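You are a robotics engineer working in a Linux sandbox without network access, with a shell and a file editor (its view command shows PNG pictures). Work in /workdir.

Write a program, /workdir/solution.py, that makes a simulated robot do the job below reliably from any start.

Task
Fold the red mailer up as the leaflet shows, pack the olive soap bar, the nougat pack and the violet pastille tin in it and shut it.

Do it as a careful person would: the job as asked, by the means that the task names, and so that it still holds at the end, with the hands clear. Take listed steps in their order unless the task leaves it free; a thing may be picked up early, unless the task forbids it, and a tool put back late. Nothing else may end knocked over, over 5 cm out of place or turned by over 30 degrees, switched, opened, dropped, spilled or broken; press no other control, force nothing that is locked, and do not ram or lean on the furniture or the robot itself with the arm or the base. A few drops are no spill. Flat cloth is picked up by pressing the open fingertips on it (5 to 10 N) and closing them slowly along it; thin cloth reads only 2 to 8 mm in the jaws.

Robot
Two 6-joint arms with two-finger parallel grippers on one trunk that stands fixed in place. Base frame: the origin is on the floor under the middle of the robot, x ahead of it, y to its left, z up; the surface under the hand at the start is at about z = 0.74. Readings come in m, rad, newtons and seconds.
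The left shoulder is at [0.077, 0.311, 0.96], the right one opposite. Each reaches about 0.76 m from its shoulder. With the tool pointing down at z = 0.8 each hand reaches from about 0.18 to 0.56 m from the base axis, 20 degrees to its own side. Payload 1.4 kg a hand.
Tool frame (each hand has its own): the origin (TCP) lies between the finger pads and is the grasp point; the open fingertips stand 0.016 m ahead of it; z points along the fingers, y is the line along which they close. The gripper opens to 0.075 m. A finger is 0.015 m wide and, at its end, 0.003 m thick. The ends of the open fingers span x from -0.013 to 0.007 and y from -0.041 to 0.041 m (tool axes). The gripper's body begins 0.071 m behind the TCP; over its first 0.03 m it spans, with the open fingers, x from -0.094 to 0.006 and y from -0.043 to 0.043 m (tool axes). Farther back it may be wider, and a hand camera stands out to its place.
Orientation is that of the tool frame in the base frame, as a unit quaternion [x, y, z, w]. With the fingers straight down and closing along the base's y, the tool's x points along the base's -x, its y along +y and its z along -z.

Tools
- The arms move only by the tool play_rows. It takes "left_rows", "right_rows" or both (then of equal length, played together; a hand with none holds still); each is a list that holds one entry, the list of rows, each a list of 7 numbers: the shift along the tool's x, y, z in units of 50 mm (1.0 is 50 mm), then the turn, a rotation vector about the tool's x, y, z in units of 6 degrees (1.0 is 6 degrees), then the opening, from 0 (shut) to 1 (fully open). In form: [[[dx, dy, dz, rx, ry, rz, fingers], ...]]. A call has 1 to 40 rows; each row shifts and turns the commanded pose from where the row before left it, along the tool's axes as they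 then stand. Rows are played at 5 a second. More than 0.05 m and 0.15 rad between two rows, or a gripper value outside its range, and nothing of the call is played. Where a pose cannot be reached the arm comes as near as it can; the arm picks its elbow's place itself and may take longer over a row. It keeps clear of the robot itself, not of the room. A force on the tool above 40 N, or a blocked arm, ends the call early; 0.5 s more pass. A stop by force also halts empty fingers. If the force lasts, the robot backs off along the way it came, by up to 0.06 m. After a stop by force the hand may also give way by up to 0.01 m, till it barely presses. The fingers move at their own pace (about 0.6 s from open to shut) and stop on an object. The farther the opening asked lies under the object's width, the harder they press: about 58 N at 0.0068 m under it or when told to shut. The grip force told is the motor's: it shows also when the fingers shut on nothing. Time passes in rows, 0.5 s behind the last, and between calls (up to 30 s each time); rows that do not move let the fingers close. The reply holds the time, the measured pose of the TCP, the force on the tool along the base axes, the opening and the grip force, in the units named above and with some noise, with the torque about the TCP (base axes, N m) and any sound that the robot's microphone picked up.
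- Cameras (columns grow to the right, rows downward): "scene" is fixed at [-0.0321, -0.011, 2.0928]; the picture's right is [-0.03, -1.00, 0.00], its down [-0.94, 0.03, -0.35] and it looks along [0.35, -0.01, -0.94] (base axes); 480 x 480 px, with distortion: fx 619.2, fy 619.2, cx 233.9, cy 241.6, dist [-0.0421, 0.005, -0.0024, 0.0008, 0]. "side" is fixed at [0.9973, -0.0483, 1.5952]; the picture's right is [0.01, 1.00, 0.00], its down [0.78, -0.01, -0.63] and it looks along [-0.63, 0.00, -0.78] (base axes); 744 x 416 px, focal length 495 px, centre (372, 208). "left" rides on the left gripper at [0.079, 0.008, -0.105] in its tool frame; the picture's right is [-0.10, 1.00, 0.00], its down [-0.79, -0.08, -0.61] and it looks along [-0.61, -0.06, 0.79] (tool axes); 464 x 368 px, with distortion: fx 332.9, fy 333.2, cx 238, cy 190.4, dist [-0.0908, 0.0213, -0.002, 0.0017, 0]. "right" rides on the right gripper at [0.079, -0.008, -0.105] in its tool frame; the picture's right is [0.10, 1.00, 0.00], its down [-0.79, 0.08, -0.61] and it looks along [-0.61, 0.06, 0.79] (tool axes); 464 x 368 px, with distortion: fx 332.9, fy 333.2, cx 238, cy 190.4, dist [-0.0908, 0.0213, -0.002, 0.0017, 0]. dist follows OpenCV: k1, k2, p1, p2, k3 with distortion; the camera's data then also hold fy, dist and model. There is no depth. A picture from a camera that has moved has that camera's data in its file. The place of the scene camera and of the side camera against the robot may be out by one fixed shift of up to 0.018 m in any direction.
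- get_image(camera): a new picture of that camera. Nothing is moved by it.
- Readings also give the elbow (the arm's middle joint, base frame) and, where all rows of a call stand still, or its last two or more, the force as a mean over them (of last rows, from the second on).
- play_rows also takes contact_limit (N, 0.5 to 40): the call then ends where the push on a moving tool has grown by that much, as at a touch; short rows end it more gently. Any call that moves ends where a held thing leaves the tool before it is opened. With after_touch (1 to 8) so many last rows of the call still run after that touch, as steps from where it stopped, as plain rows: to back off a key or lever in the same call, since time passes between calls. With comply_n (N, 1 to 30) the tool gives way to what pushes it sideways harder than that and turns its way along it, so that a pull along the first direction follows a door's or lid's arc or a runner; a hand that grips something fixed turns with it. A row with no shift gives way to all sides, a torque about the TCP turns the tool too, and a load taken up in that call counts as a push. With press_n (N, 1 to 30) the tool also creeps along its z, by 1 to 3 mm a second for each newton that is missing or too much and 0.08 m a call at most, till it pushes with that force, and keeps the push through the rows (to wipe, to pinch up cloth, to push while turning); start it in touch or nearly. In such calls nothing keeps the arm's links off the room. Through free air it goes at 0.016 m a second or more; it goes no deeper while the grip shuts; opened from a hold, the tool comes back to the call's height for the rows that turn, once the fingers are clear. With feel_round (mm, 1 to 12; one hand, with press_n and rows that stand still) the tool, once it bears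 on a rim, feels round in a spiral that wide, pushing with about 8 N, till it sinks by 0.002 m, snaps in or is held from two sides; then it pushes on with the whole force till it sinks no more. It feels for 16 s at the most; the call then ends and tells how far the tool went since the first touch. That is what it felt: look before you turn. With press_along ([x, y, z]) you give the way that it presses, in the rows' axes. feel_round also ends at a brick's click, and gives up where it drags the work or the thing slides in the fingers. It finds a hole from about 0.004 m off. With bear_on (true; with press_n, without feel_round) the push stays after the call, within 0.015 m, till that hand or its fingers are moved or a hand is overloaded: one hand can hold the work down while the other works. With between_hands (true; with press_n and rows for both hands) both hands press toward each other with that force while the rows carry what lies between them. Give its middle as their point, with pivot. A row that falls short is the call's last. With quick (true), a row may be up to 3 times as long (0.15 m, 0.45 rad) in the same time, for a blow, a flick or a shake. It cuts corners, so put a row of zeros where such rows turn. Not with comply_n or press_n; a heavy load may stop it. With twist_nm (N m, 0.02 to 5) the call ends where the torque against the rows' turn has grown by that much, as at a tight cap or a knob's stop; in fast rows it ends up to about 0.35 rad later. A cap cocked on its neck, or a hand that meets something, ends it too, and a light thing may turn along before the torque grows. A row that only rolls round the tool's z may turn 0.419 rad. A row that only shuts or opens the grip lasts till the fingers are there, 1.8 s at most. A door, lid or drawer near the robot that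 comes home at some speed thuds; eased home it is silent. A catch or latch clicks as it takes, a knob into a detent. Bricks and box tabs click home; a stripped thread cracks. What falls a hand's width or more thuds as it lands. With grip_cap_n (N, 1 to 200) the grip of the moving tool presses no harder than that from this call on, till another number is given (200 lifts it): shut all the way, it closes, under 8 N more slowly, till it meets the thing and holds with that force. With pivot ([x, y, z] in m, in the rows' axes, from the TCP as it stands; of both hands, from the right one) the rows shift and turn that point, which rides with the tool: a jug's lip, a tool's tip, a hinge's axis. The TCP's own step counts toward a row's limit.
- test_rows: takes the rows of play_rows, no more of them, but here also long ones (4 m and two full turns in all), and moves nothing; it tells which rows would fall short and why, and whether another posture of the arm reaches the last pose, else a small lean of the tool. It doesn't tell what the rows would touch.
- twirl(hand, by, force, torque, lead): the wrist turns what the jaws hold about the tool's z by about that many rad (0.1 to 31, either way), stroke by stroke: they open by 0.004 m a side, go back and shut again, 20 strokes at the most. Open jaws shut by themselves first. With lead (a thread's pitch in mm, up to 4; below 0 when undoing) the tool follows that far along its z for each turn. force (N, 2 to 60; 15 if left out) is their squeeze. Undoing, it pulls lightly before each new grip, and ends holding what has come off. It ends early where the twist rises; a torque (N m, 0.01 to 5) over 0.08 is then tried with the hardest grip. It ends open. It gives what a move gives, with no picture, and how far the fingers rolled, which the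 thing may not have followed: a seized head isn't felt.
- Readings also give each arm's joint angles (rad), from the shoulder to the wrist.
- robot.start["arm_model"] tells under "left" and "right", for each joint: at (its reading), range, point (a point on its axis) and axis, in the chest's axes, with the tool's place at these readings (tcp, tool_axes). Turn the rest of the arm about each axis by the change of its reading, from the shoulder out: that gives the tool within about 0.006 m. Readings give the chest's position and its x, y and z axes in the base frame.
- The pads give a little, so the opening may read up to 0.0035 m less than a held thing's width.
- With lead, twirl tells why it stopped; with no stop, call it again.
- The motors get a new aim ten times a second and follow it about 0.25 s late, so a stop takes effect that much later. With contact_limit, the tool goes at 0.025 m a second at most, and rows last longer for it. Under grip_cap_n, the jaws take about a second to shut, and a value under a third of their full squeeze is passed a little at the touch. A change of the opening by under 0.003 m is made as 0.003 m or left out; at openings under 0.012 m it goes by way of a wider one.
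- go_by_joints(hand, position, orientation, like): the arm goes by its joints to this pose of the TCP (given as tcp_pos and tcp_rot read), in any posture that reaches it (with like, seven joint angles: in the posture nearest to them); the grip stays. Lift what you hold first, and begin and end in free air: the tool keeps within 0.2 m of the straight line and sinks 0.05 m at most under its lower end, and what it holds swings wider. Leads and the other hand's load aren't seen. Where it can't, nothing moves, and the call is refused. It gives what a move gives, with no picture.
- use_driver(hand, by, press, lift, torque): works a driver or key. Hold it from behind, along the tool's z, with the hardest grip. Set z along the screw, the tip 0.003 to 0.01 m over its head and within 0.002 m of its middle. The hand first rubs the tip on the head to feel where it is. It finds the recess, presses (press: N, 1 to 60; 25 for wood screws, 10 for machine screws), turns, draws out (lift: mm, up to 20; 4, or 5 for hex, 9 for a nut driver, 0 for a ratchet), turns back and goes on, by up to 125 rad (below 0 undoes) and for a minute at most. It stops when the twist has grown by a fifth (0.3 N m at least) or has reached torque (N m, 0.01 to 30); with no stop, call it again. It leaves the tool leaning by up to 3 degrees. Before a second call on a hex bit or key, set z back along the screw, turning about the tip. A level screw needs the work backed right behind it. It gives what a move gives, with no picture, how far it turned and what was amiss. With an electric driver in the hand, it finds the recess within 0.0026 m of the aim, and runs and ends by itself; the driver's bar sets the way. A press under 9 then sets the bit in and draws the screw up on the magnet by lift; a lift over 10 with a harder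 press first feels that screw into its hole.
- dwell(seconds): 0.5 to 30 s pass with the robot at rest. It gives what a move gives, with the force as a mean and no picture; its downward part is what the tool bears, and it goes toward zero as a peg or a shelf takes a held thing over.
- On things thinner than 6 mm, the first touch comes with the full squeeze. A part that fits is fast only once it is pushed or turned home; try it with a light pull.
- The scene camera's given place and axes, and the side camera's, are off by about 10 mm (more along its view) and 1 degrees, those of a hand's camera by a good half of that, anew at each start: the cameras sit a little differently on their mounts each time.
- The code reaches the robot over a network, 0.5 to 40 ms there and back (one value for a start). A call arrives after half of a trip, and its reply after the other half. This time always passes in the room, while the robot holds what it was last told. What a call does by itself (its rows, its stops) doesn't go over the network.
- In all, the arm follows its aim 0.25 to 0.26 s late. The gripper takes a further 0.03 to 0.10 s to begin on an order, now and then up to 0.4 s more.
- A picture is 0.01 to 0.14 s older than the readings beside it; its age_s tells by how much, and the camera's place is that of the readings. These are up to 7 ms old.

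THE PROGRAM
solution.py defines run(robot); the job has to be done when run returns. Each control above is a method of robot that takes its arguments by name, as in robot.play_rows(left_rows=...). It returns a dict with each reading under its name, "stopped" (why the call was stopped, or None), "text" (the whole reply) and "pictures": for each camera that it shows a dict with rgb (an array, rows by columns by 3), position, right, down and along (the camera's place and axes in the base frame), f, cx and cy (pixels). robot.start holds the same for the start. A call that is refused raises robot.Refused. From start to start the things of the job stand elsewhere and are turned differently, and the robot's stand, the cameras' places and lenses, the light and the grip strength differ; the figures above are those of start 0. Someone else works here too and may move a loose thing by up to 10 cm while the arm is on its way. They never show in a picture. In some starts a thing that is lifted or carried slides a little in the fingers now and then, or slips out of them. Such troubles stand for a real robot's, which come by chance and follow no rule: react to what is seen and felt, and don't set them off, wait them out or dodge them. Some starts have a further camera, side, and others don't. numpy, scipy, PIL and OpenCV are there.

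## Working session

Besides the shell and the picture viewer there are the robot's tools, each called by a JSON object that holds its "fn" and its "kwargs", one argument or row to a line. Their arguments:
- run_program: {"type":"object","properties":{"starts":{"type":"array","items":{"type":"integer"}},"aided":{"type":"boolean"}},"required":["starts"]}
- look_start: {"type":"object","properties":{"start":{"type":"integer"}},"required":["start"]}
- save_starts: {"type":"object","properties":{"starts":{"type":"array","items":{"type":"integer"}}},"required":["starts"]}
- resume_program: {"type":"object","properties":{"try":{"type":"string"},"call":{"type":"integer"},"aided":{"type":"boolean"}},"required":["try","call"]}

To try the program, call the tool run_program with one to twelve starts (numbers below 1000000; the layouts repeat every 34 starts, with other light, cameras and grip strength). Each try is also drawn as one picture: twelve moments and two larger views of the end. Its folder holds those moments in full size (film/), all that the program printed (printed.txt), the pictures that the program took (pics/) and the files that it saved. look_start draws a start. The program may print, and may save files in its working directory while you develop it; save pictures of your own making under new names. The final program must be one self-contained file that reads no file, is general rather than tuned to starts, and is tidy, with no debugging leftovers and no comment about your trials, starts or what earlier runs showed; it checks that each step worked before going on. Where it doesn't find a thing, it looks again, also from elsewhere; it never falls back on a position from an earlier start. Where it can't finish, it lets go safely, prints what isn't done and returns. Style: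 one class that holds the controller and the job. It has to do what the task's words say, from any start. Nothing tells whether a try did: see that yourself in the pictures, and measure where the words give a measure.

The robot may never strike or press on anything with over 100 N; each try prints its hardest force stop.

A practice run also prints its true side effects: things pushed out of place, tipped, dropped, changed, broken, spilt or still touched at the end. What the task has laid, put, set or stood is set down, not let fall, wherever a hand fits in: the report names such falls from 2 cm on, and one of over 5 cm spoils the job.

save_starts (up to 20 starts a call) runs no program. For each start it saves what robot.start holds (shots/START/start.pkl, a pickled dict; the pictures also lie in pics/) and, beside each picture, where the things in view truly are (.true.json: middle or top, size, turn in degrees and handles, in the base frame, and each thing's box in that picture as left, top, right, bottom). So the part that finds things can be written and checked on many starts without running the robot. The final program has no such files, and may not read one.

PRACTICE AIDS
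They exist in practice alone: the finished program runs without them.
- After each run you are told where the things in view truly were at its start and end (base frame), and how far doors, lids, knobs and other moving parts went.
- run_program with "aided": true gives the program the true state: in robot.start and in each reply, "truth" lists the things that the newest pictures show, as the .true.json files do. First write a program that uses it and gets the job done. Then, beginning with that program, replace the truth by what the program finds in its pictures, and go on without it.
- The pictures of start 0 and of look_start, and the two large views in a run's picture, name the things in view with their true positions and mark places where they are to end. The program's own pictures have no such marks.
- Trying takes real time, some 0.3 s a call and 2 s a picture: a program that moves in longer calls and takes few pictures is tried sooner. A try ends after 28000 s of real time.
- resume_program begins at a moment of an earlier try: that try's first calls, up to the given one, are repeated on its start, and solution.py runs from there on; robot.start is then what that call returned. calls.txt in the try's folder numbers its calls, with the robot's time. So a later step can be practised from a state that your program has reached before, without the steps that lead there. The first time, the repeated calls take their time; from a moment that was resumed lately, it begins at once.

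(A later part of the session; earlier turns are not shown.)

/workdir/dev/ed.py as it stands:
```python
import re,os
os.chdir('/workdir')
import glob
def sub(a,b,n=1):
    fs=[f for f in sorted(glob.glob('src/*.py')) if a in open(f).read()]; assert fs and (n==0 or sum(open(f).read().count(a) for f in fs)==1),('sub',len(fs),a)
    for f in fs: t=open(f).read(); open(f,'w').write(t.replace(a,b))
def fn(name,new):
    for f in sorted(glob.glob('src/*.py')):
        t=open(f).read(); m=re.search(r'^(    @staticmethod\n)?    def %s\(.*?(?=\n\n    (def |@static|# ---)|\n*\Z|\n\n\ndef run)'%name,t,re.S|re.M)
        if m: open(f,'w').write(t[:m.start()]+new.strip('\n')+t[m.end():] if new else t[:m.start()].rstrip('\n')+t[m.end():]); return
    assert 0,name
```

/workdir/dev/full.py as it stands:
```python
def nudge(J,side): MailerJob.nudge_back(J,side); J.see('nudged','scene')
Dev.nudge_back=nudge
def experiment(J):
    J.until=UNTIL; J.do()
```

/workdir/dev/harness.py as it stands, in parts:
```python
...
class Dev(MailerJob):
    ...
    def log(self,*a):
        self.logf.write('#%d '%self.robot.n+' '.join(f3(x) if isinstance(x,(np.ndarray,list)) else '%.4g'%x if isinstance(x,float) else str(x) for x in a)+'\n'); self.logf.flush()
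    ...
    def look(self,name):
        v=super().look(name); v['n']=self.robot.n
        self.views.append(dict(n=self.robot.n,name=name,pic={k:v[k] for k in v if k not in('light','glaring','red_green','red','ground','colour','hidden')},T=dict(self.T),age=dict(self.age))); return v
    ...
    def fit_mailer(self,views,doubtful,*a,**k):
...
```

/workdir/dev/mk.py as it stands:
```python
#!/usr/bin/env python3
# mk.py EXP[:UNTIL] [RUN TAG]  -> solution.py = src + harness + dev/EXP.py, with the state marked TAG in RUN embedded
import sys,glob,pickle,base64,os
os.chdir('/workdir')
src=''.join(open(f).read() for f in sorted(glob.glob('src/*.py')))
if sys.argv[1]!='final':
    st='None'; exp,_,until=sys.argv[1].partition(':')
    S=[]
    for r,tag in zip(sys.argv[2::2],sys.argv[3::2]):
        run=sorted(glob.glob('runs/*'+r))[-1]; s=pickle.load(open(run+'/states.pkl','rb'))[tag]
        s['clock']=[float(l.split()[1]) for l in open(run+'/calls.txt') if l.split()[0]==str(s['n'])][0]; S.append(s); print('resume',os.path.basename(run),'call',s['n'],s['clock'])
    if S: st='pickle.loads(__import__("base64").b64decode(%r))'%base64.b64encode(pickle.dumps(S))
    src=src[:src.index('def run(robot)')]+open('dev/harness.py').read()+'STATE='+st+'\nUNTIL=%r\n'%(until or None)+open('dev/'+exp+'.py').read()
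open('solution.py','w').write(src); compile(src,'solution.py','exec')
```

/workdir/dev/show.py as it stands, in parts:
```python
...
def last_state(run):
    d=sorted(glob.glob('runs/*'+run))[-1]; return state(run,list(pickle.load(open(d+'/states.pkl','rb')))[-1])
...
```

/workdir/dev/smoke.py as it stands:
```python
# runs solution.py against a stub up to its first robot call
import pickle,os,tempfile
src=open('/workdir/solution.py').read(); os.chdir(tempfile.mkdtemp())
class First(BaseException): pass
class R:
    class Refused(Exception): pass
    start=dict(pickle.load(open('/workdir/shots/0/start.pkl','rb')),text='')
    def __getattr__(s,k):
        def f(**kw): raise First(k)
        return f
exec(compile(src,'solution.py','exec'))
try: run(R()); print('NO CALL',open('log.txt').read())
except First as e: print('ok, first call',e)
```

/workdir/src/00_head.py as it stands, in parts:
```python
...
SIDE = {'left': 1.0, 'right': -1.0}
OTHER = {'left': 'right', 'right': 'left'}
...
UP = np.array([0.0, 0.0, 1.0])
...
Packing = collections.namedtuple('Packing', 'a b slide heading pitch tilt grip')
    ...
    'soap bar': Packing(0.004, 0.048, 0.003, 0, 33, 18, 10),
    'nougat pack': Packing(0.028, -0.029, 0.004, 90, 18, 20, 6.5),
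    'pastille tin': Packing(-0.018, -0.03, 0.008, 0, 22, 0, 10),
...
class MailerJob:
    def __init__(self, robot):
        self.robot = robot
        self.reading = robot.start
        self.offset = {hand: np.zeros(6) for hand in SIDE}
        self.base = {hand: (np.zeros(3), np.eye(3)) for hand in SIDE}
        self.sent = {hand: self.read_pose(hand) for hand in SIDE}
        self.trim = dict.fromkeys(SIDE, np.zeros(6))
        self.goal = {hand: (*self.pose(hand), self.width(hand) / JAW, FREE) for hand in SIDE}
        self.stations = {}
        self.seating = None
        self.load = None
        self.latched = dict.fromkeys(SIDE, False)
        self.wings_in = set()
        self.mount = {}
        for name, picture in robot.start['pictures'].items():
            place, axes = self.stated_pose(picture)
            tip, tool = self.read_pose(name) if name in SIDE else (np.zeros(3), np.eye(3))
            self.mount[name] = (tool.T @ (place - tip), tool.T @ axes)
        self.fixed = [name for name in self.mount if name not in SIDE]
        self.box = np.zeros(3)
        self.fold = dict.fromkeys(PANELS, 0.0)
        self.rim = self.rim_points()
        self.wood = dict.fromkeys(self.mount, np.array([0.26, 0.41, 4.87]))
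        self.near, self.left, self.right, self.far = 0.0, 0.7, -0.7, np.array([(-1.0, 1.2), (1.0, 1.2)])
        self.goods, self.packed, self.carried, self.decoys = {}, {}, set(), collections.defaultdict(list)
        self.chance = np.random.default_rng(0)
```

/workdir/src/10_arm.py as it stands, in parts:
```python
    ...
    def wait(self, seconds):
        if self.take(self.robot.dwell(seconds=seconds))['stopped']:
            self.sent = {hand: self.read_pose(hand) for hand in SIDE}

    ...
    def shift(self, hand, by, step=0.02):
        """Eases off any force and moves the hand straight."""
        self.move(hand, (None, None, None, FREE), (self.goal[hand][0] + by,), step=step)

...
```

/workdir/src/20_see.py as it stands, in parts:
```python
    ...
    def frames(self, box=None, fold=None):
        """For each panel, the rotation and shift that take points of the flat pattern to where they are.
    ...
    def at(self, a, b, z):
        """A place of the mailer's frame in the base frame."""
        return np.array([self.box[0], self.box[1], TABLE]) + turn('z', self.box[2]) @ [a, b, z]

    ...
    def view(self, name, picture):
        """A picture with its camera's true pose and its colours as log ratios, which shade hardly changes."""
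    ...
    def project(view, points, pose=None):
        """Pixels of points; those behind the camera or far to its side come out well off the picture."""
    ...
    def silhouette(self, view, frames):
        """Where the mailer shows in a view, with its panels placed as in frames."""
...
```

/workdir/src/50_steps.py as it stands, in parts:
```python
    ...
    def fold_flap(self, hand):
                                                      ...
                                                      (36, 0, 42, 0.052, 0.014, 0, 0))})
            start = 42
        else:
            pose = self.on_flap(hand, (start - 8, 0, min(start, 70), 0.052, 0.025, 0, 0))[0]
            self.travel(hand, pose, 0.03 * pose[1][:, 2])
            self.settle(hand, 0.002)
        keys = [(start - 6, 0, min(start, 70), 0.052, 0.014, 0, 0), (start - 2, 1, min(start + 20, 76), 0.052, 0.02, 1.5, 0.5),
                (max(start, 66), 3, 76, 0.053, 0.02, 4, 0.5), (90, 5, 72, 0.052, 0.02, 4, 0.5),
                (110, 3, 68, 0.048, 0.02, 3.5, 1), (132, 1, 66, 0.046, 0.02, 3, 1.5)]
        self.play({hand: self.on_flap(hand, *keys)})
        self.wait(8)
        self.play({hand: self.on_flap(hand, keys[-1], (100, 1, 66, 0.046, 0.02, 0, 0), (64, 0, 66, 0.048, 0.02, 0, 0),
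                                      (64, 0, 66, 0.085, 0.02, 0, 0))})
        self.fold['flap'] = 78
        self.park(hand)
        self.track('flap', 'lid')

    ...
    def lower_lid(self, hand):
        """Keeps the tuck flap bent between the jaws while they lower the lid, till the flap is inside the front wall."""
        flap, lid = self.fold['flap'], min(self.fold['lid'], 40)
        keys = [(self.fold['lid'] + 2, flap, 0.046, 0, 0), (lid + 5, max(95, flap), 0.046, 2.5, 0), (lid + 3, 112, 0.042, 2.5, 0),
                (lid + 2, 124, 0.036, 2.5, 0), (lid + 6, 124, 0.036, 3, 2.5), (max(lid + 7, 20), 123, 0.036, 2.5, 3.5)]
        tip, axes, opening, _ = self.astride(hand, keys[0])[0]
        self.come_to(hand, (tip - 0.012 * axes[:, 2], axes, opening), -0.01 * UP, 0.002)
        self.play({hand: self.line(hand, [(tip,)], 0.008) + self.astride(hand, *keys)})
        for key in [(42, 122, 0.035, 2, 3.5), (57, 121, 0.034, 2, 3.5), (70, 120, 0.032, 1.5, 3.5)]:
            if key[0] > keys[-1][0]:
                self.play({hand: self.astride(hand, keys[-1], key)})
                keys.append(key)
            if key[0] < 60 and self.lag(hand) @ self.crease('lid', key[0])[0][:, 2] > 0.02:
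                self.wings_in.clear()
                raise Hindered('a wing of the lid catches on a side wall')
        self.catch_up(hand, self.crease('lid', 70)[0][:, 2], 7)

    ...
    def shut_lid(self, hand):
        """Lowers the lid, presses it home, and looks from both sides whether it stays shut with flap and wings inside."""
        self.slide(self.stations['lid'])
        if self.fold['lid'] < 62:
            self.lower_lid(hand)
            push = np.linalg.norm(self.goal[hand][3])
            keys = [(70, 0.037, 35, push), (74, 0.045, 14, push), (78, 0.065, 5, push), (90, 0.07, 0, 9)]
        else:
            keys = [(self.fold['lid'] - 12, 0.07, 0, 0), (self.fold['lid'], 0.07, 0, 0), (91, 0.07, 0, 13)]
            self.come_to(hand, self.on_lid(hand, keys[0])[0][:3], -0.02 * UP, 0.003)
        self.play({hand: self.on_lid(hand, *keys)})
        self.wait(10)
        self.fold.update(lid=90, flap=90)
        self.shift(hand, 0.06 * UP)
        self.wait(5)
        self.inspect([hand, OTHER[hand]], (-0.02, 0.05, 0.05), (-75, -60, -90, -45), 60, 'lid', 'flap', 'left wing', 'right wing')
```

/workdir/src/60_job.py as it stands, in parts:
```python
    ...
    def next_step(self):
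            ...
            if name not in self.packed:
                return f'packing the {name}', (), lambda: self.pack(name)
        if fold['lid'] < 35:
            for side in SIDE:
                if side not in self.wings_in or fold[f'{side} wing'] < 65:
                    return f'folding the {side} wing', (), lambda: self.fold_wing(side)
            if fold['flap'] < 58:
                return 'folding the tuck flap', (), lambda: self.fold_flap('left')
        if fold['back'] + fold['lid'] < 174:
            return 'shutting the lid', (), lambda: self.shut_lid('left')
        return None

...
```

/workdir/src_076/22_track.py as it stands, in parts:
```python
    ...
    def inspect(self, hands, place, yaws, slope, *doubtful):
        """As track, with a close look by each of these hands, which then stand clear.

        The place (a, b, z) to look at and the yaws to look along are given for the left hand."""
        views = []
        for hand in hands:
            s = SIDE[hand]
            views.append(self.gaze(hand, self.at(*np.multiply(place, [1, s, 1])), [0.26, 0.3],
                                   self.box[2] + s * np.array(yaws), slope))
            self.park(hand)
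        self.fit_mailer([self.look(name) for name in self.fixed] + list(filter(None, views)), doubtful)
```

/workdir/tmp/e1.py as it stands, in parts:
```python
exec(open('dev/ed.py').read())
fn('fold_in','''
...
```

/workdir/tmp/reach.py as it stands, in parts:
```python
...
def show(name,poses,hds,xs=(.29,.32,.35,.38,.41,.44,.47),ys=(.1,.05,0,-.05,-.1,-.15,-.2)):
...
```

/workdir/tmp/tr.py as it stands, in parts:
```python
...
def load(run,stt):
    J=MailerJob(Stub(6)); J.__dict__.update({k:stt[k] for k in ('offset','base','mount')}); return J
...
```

View /workdir/tmp/m.png

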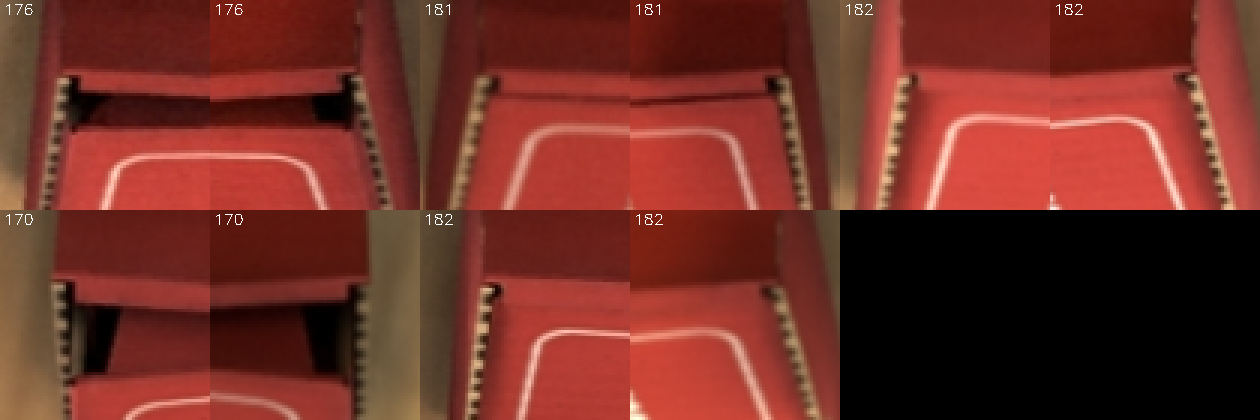

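```bash
cd /workdir; cat > tmp/e2.py <<'EOF'
exec(open('dev/ed.py').read())
sub("(110, 3, 68, 0.048, 0.02, 3.5, 1), (132, 1, 66, 0.046, 0.02, 3, 1.5)]","(110, 3, 68, 0.048, 0.02, 3.5, 1), (123, 2, 67, 0.047, 0.02, 3, 1.3)]")
sub("""(100, 1, 66, 0.046, 0.02, 0, 0), (64, 0, 66, 0.048, 0.02, 0, 0),
                                      (64, 0, 66, 0.085, 0.02, 0, 0))})
        self.fold['flap'] = 78""","""(95, 1, 66, 0.046, 0.02, 0, 0), (60, 0, 64, 0.048, 0.02, 0, 0),
                                      (60, 0, 64, 0.085, 0.02, 0, 0))})
        self.fold['flap'] = 73""")
sub("(lid + 2, 124, 0.036, 2.5, 0), (lid + 6, 124, 0.036, 3, 2.5), (max(lid + 7, 20), 123, 0.036, 2.5, 3.5)]","(lid + 2, 122, 0.036, 2.5, 0), (lid + 6, 122, 0.036, 3, 2.5), (max(lid + 7, 20), 122, 0.036, 2.5, 3.5)]")
sub("""(78, 0.065, 5, push), (90, 0.07, 0, 9)]""","""(78, 0.065, 5, push), (91, 0.07, 0, 11)]""")
sub("""        self.wait(10)
        self.fold.update(lid=90, flap=90)
        self.shift(hand, 0.06 * UP)
        self.wait(5)
        self.inspect([hand, OTHER[hand]], (-0.02, 0.05, 0.05), (-75, -60, -90, -45), 60, 'lid', 'flap', 'left wing', 'right wing')
""","""        self.wait(30)
        self.fold.update(lid=90, flap=90)
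        self.shift(hand, 0.06 * UP)
        self.wait(5)
        views = self.inspect([hand, OTHER[hand]], (-0.02, 0.05, 0.05), (-75, -60, -90, -45), 60,
                             'lid', 'flap', 'left wing', 'right wing')
        self.shut = self.fold['lid'] > (72 if views else 84) and sum(map(self.gape, views)) < 15e-6
        if not self.shut:
            self.fold['lid'] = min(self.fold['lid'], 84)

    def gape(self, view):
        \"\"\"The area (m^2) of the black hole that shows at the lid's near front corner while the lid is ajar.\"\"\"
        corner = self.at(-0.045, 0.08 * SIDE[view['name']], 0.066)
        pixel, red = np.linalg.norm(corner - view['place']) / view['f'], view['light'][..., 0]
        near = cv2.circle(np.zeros(red.shape, 'u1'), self.project(view, corner).astype(int).tolist(), int(0.014 / pixel), 1, -1)
        usual = np.median(red[self.silhouette(view, self.frames()) > 0])
        return (near * (red < usual / 4)).sum() * pixel ** 2
""")
sub("""        self.fit_mailer([self.look(name) for name in self.fixed] + list(filter(None, views)), doubtful)
""","""        views = list(filter(None, views))
        self.fit_mailer([self.look(name) for name in self.fixed] + views, doubtful)
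        return views
""")
sub('''"""As track, with a close look by each of these hands, which then stand clear.''','''"""As track, with a close look by each of these hands, which then stand clear; gives what they saw.''')
sub("        if fold['back'] + fold['lid'] < 174:\n","        if not self.shut:\n")
sub("        self.wings_in = set()\n","        self.wings_in, self.shut = set(), False\n")
sub("'nougat pack': Packing(0.028, -0.029, 0.004,","'nougat pack': Packing(0.028, -0.028, 0.004,")
EOF
python3 tmp/e2.py; cat >> dev/full.py <<'EOF'
def gape(J,v):
    g=MailerJob.gape(J,v); J.log('gape %.0f'%(g*1e6)); return g
Dev.gape=gape
EOF
python3 dev/mk.py full; python3 dev/smoke.py | tail -1; python3 - <<'EOF'
exec(open('/workdir/dev/show.py').read().split("if __name__")[0])
for run in ('080_start4','076_start3'):
    J=last_state(run); f=pickle.load(open(J.dir+'/fits.pkl','rb'))[-1]; J.box,J.fold=f['after']
    print([J.gape(v)*1e6 for v in views(J,min(f['views']),max(f['views'])) if v['name'] in SIDE])
import glob,os
print([i for i in range(34) if not glob.glob('shots/%d/pics/*side*'%i)], os.listdir('shots')[:50])
EOF
```

```text
ok, first call play_rows
[np.float64(27.29106410851312), np.float64(50.001882882283624)]
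[np.float64(0.0), np.float64(1.3249538694254048)]
[] ['3', '23', '33', '8', '5', '17', '26', '27', '21', '9', '2', '11', '25', '13', '6', '14', '19', '29', '30', '24', '7', '0', '31', '22', '20', '10', '18', '15', '32', '12', '16', '4', '1', '28']
```

{"fn": "save_starts", "kwargs": {
  "starts": [1000,1001,1002,1003,1004,1005,1006,1007,51234,77777,123456,500001,700003,999999]
}}

```text
shots/1000: start.pkl, pics/000_scene.true.json, pics/000_right.true.json, pics/000_left.true.json, pics/000_side.true.json
shots/1001: start.pkl, pics/000_scene.true.json, pics/000_right.true.json, pics/000_left.true.json, pics/000_side.true.json
shots/1002: start.pkl, pics/000_scene.true.json, pics/000_right.true.json, pics/000_left.true.json, pics/000_side.true.json
shots/1003: start.pkl, pics/000_scene.true.json, pics/000_right.true.json, pics/000_left.true.json, pics/000_side.true.json
shots/1004: start.pkl, pics/000_scene.true.json, pics/000_right.true.json, pics/000_left.true.json, pics/000_side.true.json
shots/1005: start.pkl, pics/000_scene.true.json, pics/000_right.true.json, pics/000_left.true.json, pics/000_side.true.json
shots/1006: start.pkl, pics/000_scene.true.json, pics/000_right.true.json, pics/000_left.true.json, pics/000_side.true.json
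shots/1007: start.pkl, pics/000_scene.true.json, pics/000_right.true.json, pics/000_left.true.json, pics/000_side.true.json
shots/51234: start.pkl, pics/000_scene.true.json, pics/000_right.true.json, pics/000_left.true.json, pics/000_side.true.json
shots/77777: start.pkl, pics/000_scene.true.json, pics/000_right.true.json, pics/000_left.true.json, pics/000_side.true.json
shots/123456: start.pkl, pics/000_scene.true.json, pics/000_right.true.json, pics/000_left.true.json, pics/000_side.true.json
shots/500001: start.pkl, pics/000_scene.true.json, pics/000_right.true.json, pics/000_left.true.json, pics/000_side.true.json
shots/700003: start.pkl, pics/000_scene.true.json, pics/000_right.true.json, pics/000_left.true.json, pics/000_side.true.json
shots/999999: start.pkl, pics/000_scene.true.json, pics/000_right.true.json, pics/000_left.true.json, pics/000_side.true.json
```

```bash
cd /workdir; for d in shots/*; do n=$(basename $d); [ $n -gt 33 ] && echo $n $(ls $d/pics | grep png); done
```

```text
1000 000_left.png 000_right.png 000_scene.png 000_side.png
1001 000_left.png 000_right.png 000_scene.png 000_side.png
1002 000_left.png 000_right.png 000_scene.png 000_side.png
1003 000_left.png 000_right.png 000_scene.png 000_side.png
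1004 000_left.png 000_right.png 000_scene.png 000_side.png
1005 000_left.png 000_right.png 000_scene.png 000_side.png
1006 000_left.png 000_right.png 000_scene.png 000_side.png
1007 000_left.png 000_right.png 000_scene.png 000_side.png
123456 000_left.png 000_right.png 000_scene.png 000_side.png
500001 000_left.png 000_right.png 000_scene.png 000_side.png
51234 000_left.png 000_right.png 000_scene.png 000_side.png
700003 000_left.png 000_right.png 000_scene.png 000_side.png
77777 000_left.png 000_right.png 000_scene.png 000_side.png
999999 000_left.png 000_right.png 000_scene.png 000_side.png
```

```bash
cd /workdir; rm -rf src_082; cp -r src src_082
```

```text
(no output)
```

{"fn": "run_program", "kwargs": {
  "starts": [13,33,14,15,35,39,41,45,46,50,51,53],
  "aided": true
}}

```text
start 13: the program ran to its end; ended at 1224 s after 591 calls; force stops 0; side effects: none; picture: runs/083_start13/film.png
truly, at the start (base frame, m): red mailer middle [0.485, 0.033, 0.741], turned 65.0 degrees; olive soap bar middle [0.378, 0.28, 0.748], turned 36.0 degrees; red mailer inside top [0.481, 0.034, 0.743], turned 65.0 degrees; nougat pack middle [0.473, -0.257, 0.748], turned 125.0 degrees; violet pastille tin middle [0.275, 0.278, 0.748], turned -39.0 degrees; red mailer right lid wing middle [0.375, 0.199, 0.741], turned to 0.0 degrees (shut 90.0, open 0.0); red mailer left back ear middle [0.361, -0.036, 0.741], turned to 0.0 degrees (shut 90.0, open 0.0); red mailer right back ear middle [0.456, 0.171, 0.741], turned to 0.0 degrees (shut 90.0, open 0.0); red mailer left inner wall middle [0.404, -0.144, 0.741], turned to 0.0 degrees (shut 90.0, open 0.0); red mailer left wall top middle [0.419, -0.113, 0.741], turned to 0.0 degrees (shut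 90.0, open 0.0); red mailer left lid wing middle [0.287, 0.008, 0.741], turned to 0.0 degrees (shut 90.0, open 0.0); red mailer left outer wall middle [0.433, -0.081, 0.741], turned to -0.0 degrees (shut 90.0, open 0.0); red mailer lid middle [0.331, 0.103, 0.741], turned to -0.0 degrees (shut 90.0, open 0.0); red mailer tuck flap middle [0.258, 0.137, 0.741], turned to -0.0 degrees (shut 90.0, open 0.0); red mailer back wall middle [0.407, 0.068, 0.741], turned to -0.0 degrees (shut 90.0, open 0.0); red mailer right outer wall middle [0.537, 0.146, 0.741], turned to -0.0 degrees (shut 90.0, open 0.0)
truly, at the end (base frame, m): small tower leg middle [0.305, -0.433, 0.766], turned 90.0 degrees; small tower leg middle [0.299, -0.496, 0.766], turned 0.0 degrees; small tower leg middle [0.299, -0.364, 0.766], turned -90.0 degrees; tower arch middle [0.368, -0.47, 0.762], turned -90.0 degrees; small tower leg middle [0.299, -0.553, 0.766], turned -90.0 degrees; tower arch middle [0.368, -0.385, 0.762], turned -90.0 degrees; tower arch middle [0.42, -0.47, 0.762], turned -90.0 degrees; tower arch middle [0.42, -0.385, 0.762], turned -90.0 degrees; narrow tower shaft middle [0.34, -0.61, 0.761], turned -90.0 degrees; large tower leg middle [0.487, -0.467, 0.773], turned -90.0 degrees; large tower leg middle [0.497, -0.381, 0.773], turned 180.0 degrees; tower base middle [0.5, -0.605, 0.747], turned -90.0 degrees; red mailer left wall top middle [0.39, 0.134, 0.804], turned to 92.7 degrees (shut 90.0, open 0.0); large tower leg middle [0.57, -0.467, 0.773], turned -90.0 degrees; large tower leg middle [0.57, -0.391, 0.773], turned 0.0 degrees; red mailer left outer wall middle [0.39, 0.137, 0.773], turned to 89.6 degrees (shut 90.0, open 0.0)
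truly, parts that move: red mailer right lid wing turns from 90 (shut) to 0 (open) degrees: 0 at the start, 0 to 155.3 on the way, 93 at the end; red mailer left back ear turns from 90 (shut) to 0 (open) degrees: 0 at the start, -22.1 to 146.9 on the way, 89.5 at the end; red mailer right back ear turns from 90 (shut) to 0 (open) degrees: 0 at the start, -22.1 to 153.4 on the way, 89.5 at the end; red mailer left inner wall turns from 90 (shut) to 0 (open) degrees: 0 at the start, 0 to 115.1 on the way, 86.7 at the end; red mailer left wall top turns from 90 (shut) to 0 (open) degrees: 0 at the start, -0.1 to 98.1 on the way, 92.7 at the end; red mailer left lid wing turns from 90 (shut) to 0 (open) degrees: 0 at the start, 0 to 144.1 on the way, 89 at the end; red mailer left outer wall turns from 90 (shut) to 0 (open) degrees: -0 at the start, -0 to 90.4 on the way, 89.6 at the end; red mailer lid turns from 90 (shut) to 0 (open) degrees: -0 at the start, -3.6 to 90.3 on the way, 89.5 at the end
The mailer is folded, packed and shut.

start 33: the program ran to its end; ended at 1162 s after 564 calls; force stops 0; side effects: none; picture: runs/083_start33/film.png
truly, at the start (base frame, m): red mailer middle [0.492, -0.077, 0.741], turned 10.0 degrees; olive soap bar middle [0.309, 0.22, 0.748], turned 145.0 degrees; red mailer inside top [0.491, -0.073, 0.743], turned 10.0 degrees; nougat pack middle [0.442, -0.261, 0.748], turned 69.0 degrees; violet pastille tin middle [0.457, 0.266, 0.748], turned -7.0 degrees; red mailer left front ear middle [0.395, -0.179, 0.741], turned to -0.0 degrees (shut 90.0, open 0.0); red mailer left wall top middle [0.335, -0.105, 0.741], turned to 0.0 degrees (shut 90.0, open 0.0); red mailer left outer wall middle [0.369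, -0.099, 0.741], turned to -0.0 degrees (shut 90.0, open 0.0); red mailer left inner wall middle [0.301, -0.111, 0.741], turned to 0.0 degrees (shut 90.0, open 0.0); red mailer front wall middle [0.507, -0.161, 0.741], turned to 0.0 degrees (shut 90.0, open 0.0); red mailer left back ear middle [0.365, -0.014, 0.741], turned to 0.0 degrees (shut 90.0, open 0.0); small tower leg middle [0.299, -0.364, 0.766], turned -90.0 degrees; tower arch middle [0.368, -0.385, 0.762], turned -90.0 degrees; tower arch middle [0.42, -0.385, 0.762], turned -90.0 degrees; red mailer back wall middle [0.477, 0.008, 0.741], turned to -0.0 degrees (shut 90.0, open 0.0); large tower leg middle [0.497, -0.381, 0.773], turned 180.0 degrees
truly, at the end (base frame, m): small tower leg middle [0.305, -0.433, 0.766], turned 90.0 degrees; small tower leg middle [0.299, -0.496, 0.766], turned 0.0 degrees; small tower leg middle [0.299, -0.364, 0.766], turned -90.0 degrees; tower arch middle [0.368, -0.47, 0.762], turned -90.0 degrees; tower arch middle [0.368, -0.385, 0.762], turned -90.0 degrees; small tower leg middle [0.299, -0.553, 0.766], turned -90.0 degrees; tower arch middle [0.42, -0.47, 0.762], turned -90.0 degrees; tower arch middle [0.42, -0.385, 0.762], turned -90.0 degrees; narrow tower shaft middle [0.34, -0.61, 0.761], turned -90.0 degrees; large tower leg middle [0.487, -0.467, 0.773], turned -90.0 degrees; large tower leg middle [0.497, -0.381, 0.773], turned 180.0 degrees; tower base middle [0.5, -0.605, 0.747], turned -90.0 degrees; large tower leg middle [0.57, -0.467, 0.773], turned -90.0 degrees; large tower leg middle [0.57, -0.391, 0.773], turned 0.0 degrees; red mailer left wall top middle [0.433, 0.131, 0.804], turned to 93.6 degrees (shut 90.0, open 0.0); red mailer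 left outer wall middle [0.432, 0.134, 0.773], turned to 89.6 degrees (shut 90.0, open 0.0)
truly, parts that move: red mailer left front ear turns from 90 (shut) to 0 (open) degrees: -0 at the start, -17.1 to 149.1 on the way, 89.5 at the end; red mailer left wall top turns from 90 (shut) to 0 (open) degrees: 0 at the start, -0.1 to 98.1 on the way, 93.6 at the end; red mailer left outer wall turns from 90 (shut) to 0 (open) degrees: -0 at the start, -0 to 90.4 on the way, 89.6 at the end; red mailer left inner wall turns from 90 (shut) to 0 (open) degrees: 0 at the start, 0 to 116.8 on the way, 85.7 at the end; red mailer front wall turns from 90 (shut) to 0 (open) degrees: 0 at the start, -4.5 to 144.1 on the way, 89.2 at the end; red mailer left back ear turns from 90 (shut) to 0 (open) degrees: 0 at the start, -20.4 to 146.6 on the way, 89.5 at the end; red mailer back wall turns from 90 (shut) to 0 (open) degrees: -0 at the start, -0 to 145.1 on the way, 91.2 at the end; red mailer lid turns from 90 (shut) to 0 (open) degrees: -0 at the start, -3.8 to 90.3 on the way, 89.5 at the end
While turning the blank: the right hand does not get to its place
The mailer is folded, packed and shut.

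start 14: the program ran to its end; ended at 1390 s after 727 calls; force stops 1, the hardest at 40 N; side effects: none; picture: runs/083_start14/film.png
truly, at the start (base frame, m): red mailer middle [0.531, -0.176, 0.741], turned 76.0 degrees; olive soap bar middle [0.439, 0.082, 0.748], turned 155.0 degrees; red mailer inside top [0.527, -0.175, 0.743], turned 76.0 degrees; nougat pack middle [0.414, -0.389, 0.748], turned 52.0 degrees; violet pastille tin middle [0.537, 0.171, 0.748], turned 47.0 degrees; red mailer left lid wing middle [0.341, -0.238, 0.741], turned to 0.0 degrees (shut 90.0, open 0.0); red mailer lid middle [0.366, -0.136, 0.741], turned to -0.0 degrees (shut 90.0, open 0.0); red mailer left back ear middle [0.423, -0.267, 0.741], turned to 0.0 degrees (shut 90.0, open 0.0); red mailer tuck flap middle [0.288, -0.117, 0.741], turned to -0.0 degrees (shut 90.0, open 0.0); red mailer back wall middle [0.448, -0.156, 0.741], turned to -0.0 degrees (shut 90.0, open 0.0); red mailer left outer wall middle [0.502, -0.298, 0.741], turned to -0.0 degrees (shut 90.0, open 0.0); red mailer right lid wing middle [0.391, -0.034, 0.741], turned to 0.0 degrees (shut 90.0, open 0.0); red mailer left wall top middle [0.493, -0.331, 0.741], turned to 0.0 degrees (shut 90.0, open 0.0); red mailer left inner wall middle [0.485, -0.365, 0.741], turned to 0.0 degrees (shut 90.0, open 0.0); red mailer right back ear middle [0.476, -0.046, 0.741], turned to 0.0 degrees (shut 90.0, open 0.0); small tower leg middle [0.349, -0.464, 0.766], turned -90.0 degrees
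truly, at the end (base frame, m): red mailer middle [0.41, -0.043, 0.741], turned -87.0 degrees; olive soap bar middle [0.416, 0.011, 0.751], turned 94.0 degrees; red mailer inside top [0.414, -0.043, 0.743], turned -87.0 degrees; nougat pack middle [0.438, -0.07, 0.751], turned -176.0 degrees; violet pastille tin middle [0.397, -0.072, 0.752], turned 63.0 degrees; red mailer tuck flap middle [0.437, -0.041, 0.917], turned to 72.2 degrees (shut 90.0, open 0.0); red mailer left lid wing middle [0.436, 0.043, 0.857], turned to 84.8 degrees (shut 90.0, open 0.0); red mailer lid middle [0.464, -0.04, 0.857], turned to 0.4 degrees (shut 90.0, open 0.0); red mailer left wall top middle [0.405, 0.047, 0.805], turned to 89.1 degrees (shut 90.0, open 0.0); red mailer right lid wing middle [0.445, -0.121, 0.857], turned to 94.8 degrees (shut 90.0, open 0.0); red mailer left inner wall middle [0.405, 0.043, 0.774], turned to 90.2 degrees (shut 90.0, open 0.0); red mailer left outer wall middle [0.404, 0.051, 0.773], turned to 89.6 degrees (shut 90.0, open 0.0); red mailer back wall middle [0.464, -0.04, 0.773], turned to 90.0 degrees (shut 90.0, open 0.0); red mailer front wall middle [0.356, -0.046, 0.773], turned to 89.7 degrees (shut 90.0, open 0.0); red mailer right wall top middle [0.415, -0.133, 0.804], turned to 90.9 degrees (shut 90.0, open 0.0); small tower leg middle [0.349, -0.464, 0.766], turned -90.0 degrees
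truly, parts that move: red mailer left lid wing turns from 90 (shut) to 0 (open) degrees: 0 at the start, 0 to 142.4 on the way, 84.8 at the end; red mailer lid turns from 90 (shut) to 0 (open) degrees: -0 at the start, -4.2 to 9.6 on the way, 0.4 at the end; red mailer left back ear turns from 90 (shut) to 0 (open) degrees: 0 at the start, -23.9 to 136.1 on the way, 89.5 at the end; red mailer tuck flap turns from 90 (shut) to 0 (open) degrees: -0 at the start, -4.6 to 121.5 on the way, 72.2 at the end; red mailer back wall turns from 90 (shut) to 0 (open) degrees: -0 at the start, -0.1 to 146.4 on the way, 90 at the end; red mailer left outer wall turns from 90 (shut) to 0 (open) degrees: -0 at the start, -0 to 90.4 on the way, 89.6 at the end; red mailer right lid wing turns from 90 (shut) to 0 (open) degrees: 0 at the start, -3.4 to 159.6 on the way, 94.8 at the end; red mailer left wall top turns from 90 (shut) to 0 (open) degrees: 0 at the start, -0.1 to 98.2 on the way, 89.1 at the end
While moving the soap bar aside: the soap bar is no longer where it was
While locking the right wall: stopped in row 1 (right hand): the force on the tool passed its limit at 40 N (the readings are from after the stop); the commanded pose is now the measured one
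While packing the pastille tin: the left hand does not get to its place
While folding the tuck flap: the left hand does not get to its place

start 15: the program ran to its end; ended at 1111 s after 526 calls; force stops 1, the hardest at 62 N; side effects: none; picture: runs/083_start15/film.png
truly, at the start (base frame, m): red mailer middle [0.355, -0.054, 0.741], turned -61.0 degrees; olive soap bar middle [0.279, 0.228, 0.748], turned 19.0 degrees; red mailer inside top [0.358, -0.052, 0.743], turned -61.0 degrees; nougat pack middle [0.569, -0.164, 0.748], turned -170.0 degrees; violet pastille tin middle [0.601, 0.228, 0.748], turned 90.0 degrees; red mailer front wall middle [0.28, -0.095, 0.741], turned to 0.0 degrees (shut 90.0, open 0.0); red mailer right front ear middle [0.336, -0.194, 0.741], turned to -0.0 degrees (shut 90.0, open 0.0); red mailer right outer wall middle [0.415, -0.164, 0.741], turned to -0.0 degrees (shut 90.0, open 0.0); red mailer back wall middle [0.43, -0.013, 0.741], turned to -0.0 degrees (shut 90.0, open 0.0); red mailer left front ear middle [0.227, 0.005, 0.741], turned to -0.0 degrees (shut 90.0, open 0.0); red mailer right wall top middle [0.432, -0.194, 0.741], turned to 0.0 degrees (shut 90.0, open 0.0); red mailer left outer wall middle [0.295, 0.055, 0.741], turned to -0.0 degrees (shut 90.0, open 0.0); red mailer right back ear middle [0.483, -0.113, 0.741], turned to 0.0 degrees (shut 90.0, open 0.0); red mailer left inner wall middle [0.262, 0.116, 0.741], turned to 0.0 degrees (shut 90.0, open 0.0); red mailer left wall top middle [0.278, 0.086, 0.741], turned to 0.0 degrees (shut 90.0, open 0.0); red mailer right inner wall middle [0.448, -0.224, 0.741], turned to 0.0 degrees (shut 90.0, open 0.0)
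truly, at the end (base frame, m): red mailer middle [0.451, -0.022, 0.741], turned -86.0 degrees; small tower leg middle [0.299, -0.414, 0.766], turned -90.0 degrees; small tower leg middle [0.305, -0.483, 0.766], turned 90.0 degrees; tower arch middle [0.368, -0.435, 0.762], turned -90.0 degrees; small tower leg middle [0.299, -0.546, 0.766], turned 0.0 degrees; tower arch middle [0.368, -0.52, 0.762], turned -90.0 degrees; tower arch middle [0.42, -0.435, 0.762], turned -90.0 degrees; small tower leg middle [0.299, -0.603, 0.766], turned -90.0 degrees; tower arch middle [0.42, -0.52, 0.762], turned -90.0 degrees; large tower leg middle [0.497, -0.431, 0.773], turned 180.0 degrees; narrow tower shaft middle [0.34, -0.66, 0.761], turned -90.0 degrees; large tower leg middle [0.487, -0.517, 0.773], turned -90.0 degrees; large tower leg middle [0.57, -0.441, 0.773], turned 0.0 degrees; large tower leg middle [0.57, -0.517, 0.773], turned -90.0 degrees; tower base middle [0.5, -0.655, 0.747], turned -90.0 degrees; red mailer right wall top middle [0.458, -0.112, 0.804], turned to 91.3 degrees (shut 90.0, open 0.0)
truly, parts that move: red mailer front wall turns from 90 (shut) to 0 (open) degrees: 0 at the start, -1 to 145.9 on the way, 89.1 at the end; red mailer right front ear turns from 90 (shut) to 0 (open) degrees: -0 at the start, -21.6 to 149.8 on the way, 89.5 at the end; red mailer right outer wall turns from 90 (shut) to 0 (open) degrees: -0 at the start, -0 to 90.4 on the way, 89.6 at the end; red mailer back wall turns from 90 (shut) to 0 (open) degrees: -0 at the start, -0 to 146.1 on the way, 91.2 at the end; red mailer left front ear turns from 90 (shut) to 0 (open) degrees: -0 at the start, -21.6 to 150.2 on the way, 89.5 at the end; red mailer right wall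 top turns from 90 (shut) to 0 (open) degrees: 0 at the start, 0 to 97.2 on the way, 91.3 at the end; red mailer left outer wall turns from 90 (shut) to 0 (open) degrees: -0 at the start, -0 to 90.4 on the way, 89.6 at the end; red mailer right back ear turns from 90 (shut) to 0 (open) degrees: 0 at the start, -23.2 to 137.9 on the way, 89.5 at the end
While locking the left wall: the left hand does not get to its place
While packing the soap bar: stopped in row 2 (left hand): the force on the tool passed its limit at 62 N (the readings are from after the stop); the commanded pose is now the measured one
The mailer is folded, packed and shut.

start 35: the program ran to its end; ended at 1087 s after 500 calls; force stops 0; side effects: none; picture: runs/083_start35/film.png
truly, at the start (base frame, m): red mailer middle [0.401, 0.063, 0.741], turned -62.0 degrees; olive soap bar middle [0.581, 0.275, 0.748], turned -79.0 degrees; red mailer inside top [0.405, 0.065, 0.743], turned -62.0 degrees; nougat pack middle [0.292, -0.176, 0.748], turned 31.0 degrees; violet pastille tin middle [0.424, 0.339, 0.748], turned -101.0 degrees; red mailer left inner wall middle [0.311, 0.235, 0.741], turned to 0.0 degrees (shut 90.0, open 0.0); red mailer left wall top middle [0.327, 0.205, 0.741], turned to 0.0 degrees (shut 90.0, open 0.0); red mailer left back ear middle [0.423, 0.203, 0.741], turned to 0.0 degrees (shut 90.0, open 0.0); red mailer left outer wall middle [0.343, 0.174, 0.741], turned to -0.0 degrees (shut 90.0, open 0.0); red mailer front wall middle [0.326, 0.024, 0.741], turned to 0.0 degrees (shut 90.0, open 0.0); red mailer right front ear middle [0.379, -0.076, 0.741], turned to -0.0 degrees (shut 90.0, open 0.0); red mailer left lid wing middle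 [0.503, 0.235, 0.741], turned to 0.0 degrees (shut 90.0, open 0.0); red mailer left front ear middle [0.274, 0.125, 0.741], turned to -0.0 degrees (shut 90.0, open 0.0); red mailer right outer wall middle [0.459, -0.048, 0.741], turned to -0.0 degrees (shut 90.0, open 0.0); red mailer back wall middle [0.477, 0.103, 0.741], turned to -0.0 degrees (shut 90.0, open 0.0); red mailer right wall top middle [0.475, -0.078, 0.741], turned to 0.0 degrees (shut 90.0, open 0.0)
truly, at the end (base frame, m): small tower leg middle [0.299, -0.446, 0.766], turned 0.0 degrees; small tower leg middle [0.305, -0.383, 0.766], turned 90.0 degrees; small tower leg middle [0.299, -0.503, 0.766], turned -90.0 degrees; tower arch middle [0.368, -0.42, 0.762], turned -90.0 degrees; small tower leg middle [0.299, -0.314, 0.766], turned -90.0 degrees; tower arch middle [0.368, -0.335, 0.762], turned -90.0 degrees; narrow tower shaft middle [0.34, -0.56, 0.761], turned -90.0 degrees; tower arch middle [0.42, -0.42, 0.762], turned -90.0 degrees; tower arch middle [0.42, -0.335, 0.762], turned -90.0 degrees; large tower leg middle [0.487, -0.417, 0.773], turned -90.0 degrees; large tower leg middle [0.497, -0.331, 0.773], turned 180.0 degrees; tower base middle [0.5, -0.555, 0.747], turned -90.0 degrees; red mailer left wall top middle [0.444, 0.166, 0.804], turned to 93.0 degrees (shut 90.0, open 0.0); large tower leg middle [0.57, -0.417, 0.773], turned -90.0 degrees; red mailer left outer wall middle [0.443, 0.169, 0.773], turned to 89.6 degrees (shut 90.0, open 0.0); red mailer left inner wall middle [0.444, 0.162, 0.773], turned to 86.3 degrees (shut 90.0, open 0.0)
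truly, parts that move: red mailer left inner wall turns from 90 (shut) to 0 (open) degrees: 0 at the start, 0 to 116.8 on the way, 86.3 at the end; red mailer left wall top turns from 90 (shut) to 0 (open) degrees: 0 at the start, -0.2 to 98.2 on the way, 93 at the end; red mailer left back ear turns from 90 (shut) to 0 (open) degrees: 0 at the start, -23.9 to 145.6 on the way, 89.5 at the end; red mailer left outer wall turns from 90 (shut) to 0 (open) degrees: -0 at the start, -0 to 90.4 on the way, 89.6 at the end; red mailer front wall turns from 90 (shut) to 0 (open) degrees: 0 at the start, -2.3 to 146.1 on the way, 89.4 at the end; red mailer right front ear turns from 90 (shut) to 0 (open) degrees: -0 at the start, -22.4 to 152.6 on the way, 89.5 at the end; red mailer left lid wing turns from 90 (shut) to 0 (open) degrees: 0 at the start, 0 to 145.1 on the way, 89 at the end; red mailer left front ear turns from 90 (shut) to 0 (open) degrees: -0 at the start, -22.4 to 154.7 on the way, 89.5 at the end
The mailer is folded, packed and shut.

start 39: the program ran to its end; ended at 1081 s after 499 calls; force stops 0; side effects: none; picture: runs/083_start39/film.png
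truly, at the start (base frame, m): red mailer middle [0.392, 0.013, 0.741], turned -108.0 degrees; olive soap bar middle [0.277, 0.232, 0.748], turned 5.0 degrees; red mailer inside top [0.396, 0.012, 0.743], turned -108.0 degrees; nougat pack middle [0.608, -0.23, 0.748], turned -93.0 degrees; violet pastille tin middle [0.335, 0.322, 0.748], turned 78.0 degrees; red mailer right outer wall middle [0.353, -0.106, 0.741], turned to -0.0 degrees (shut 90.0, open 0.0); red mailer right front ear middle [0.277, -0.069, 0.741], turned to -0.0 degrees (shut 90.0, open 0.0); red mailer right wall top middle [0.343, -0.139, 0.741], turned to 0.0 degrees (shut 90.0, open 0.0); red mailer right inner wall middle [0.332, -0.171, 0.741], turned to 0.0 degrees (shut 90.0, open 0.0); red mailer right back ear middle [0.437, -0.121, 0.741], turned to 0.0 degrees (shut 90.0, open 0.0); red mailer front wall middle [0.311, 0.04, 0.741], turned to 0.0 degrees (shut 90.0, open 0.0); red mailer left front ear middle [0.348, 0.147, 0.741], turned to -0.0 degrees (shut 90.0, open 0.0); red mailer back wall middle [0.474, -0.014, 0.741], turned to -0.0 degrees (shut 90.0, open 0.0); red mailer left inner wall middle [0.453, 0.198, 0.741], turned to 0.0 degrees (shut 90.0, open 0.0); red mailer left wall top middle [0.442, 0.165, 0.741], turned to 0.0 degrees (shut 90.0, open 0.0); red mailer left outer wall middle [0.431, 0.132, 0.741], turned to -0.0 degrees (shut 90.0, open 0.0)
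truly, at the end (base frame, m): small tower leg middle [0.299, -0.446, 0.766], turned 0.0 degrees; small tower leg middle [0.305, -0.383, 0.766], turned 90.0 degrees; small tower leg middle [0.299, -0.503, 0.766], turned -90.0 degrees; tower arch middle [0.368, -0.42, 0.762], turned -90.0 degrees; small tower leg middle [0.299, -0.314, 0.766], turned -90.0 degrees; tower arch middle [0.368, -0.335, 0.762], turned -90.0 degrees; narrow tower shaft middle [0.34, -0.56, 0.761], turned -90.0 degrees; tower arch middle [0.42, -0.42, 0.762], turned -90.0 degrees; tower arch middle [0.42, -0.335, 0.762], turned -90.0 degrees; large tower leg middle [0.487, -0.417, 0.773], turned -90.0 degrees; large tower leg middle [0.497, -0.331, 0.773], turned 180.0 degrees; red mailer left wall top middle [0.412, 0.169, 0.804], turned to 92.6 degrees (shut 90.0, open 0.0); tower base middle [0.5, -0.555, 0.747], turned -90.0 degrees; red mailer left outer wall middle [0.411, 0.173, 0.773], turned to 89.6 degrees (shut 90.0, open 0.0); red mailer left inner wall middle [0.413, 0.166, 0.773], turned to 86.8 degrees (shut 90.0, open 0.0); red mailer left lid wing middle [0.415, 0.161, 0.779], turned to 90.5 degrees (shut 90.0, open 0.0)
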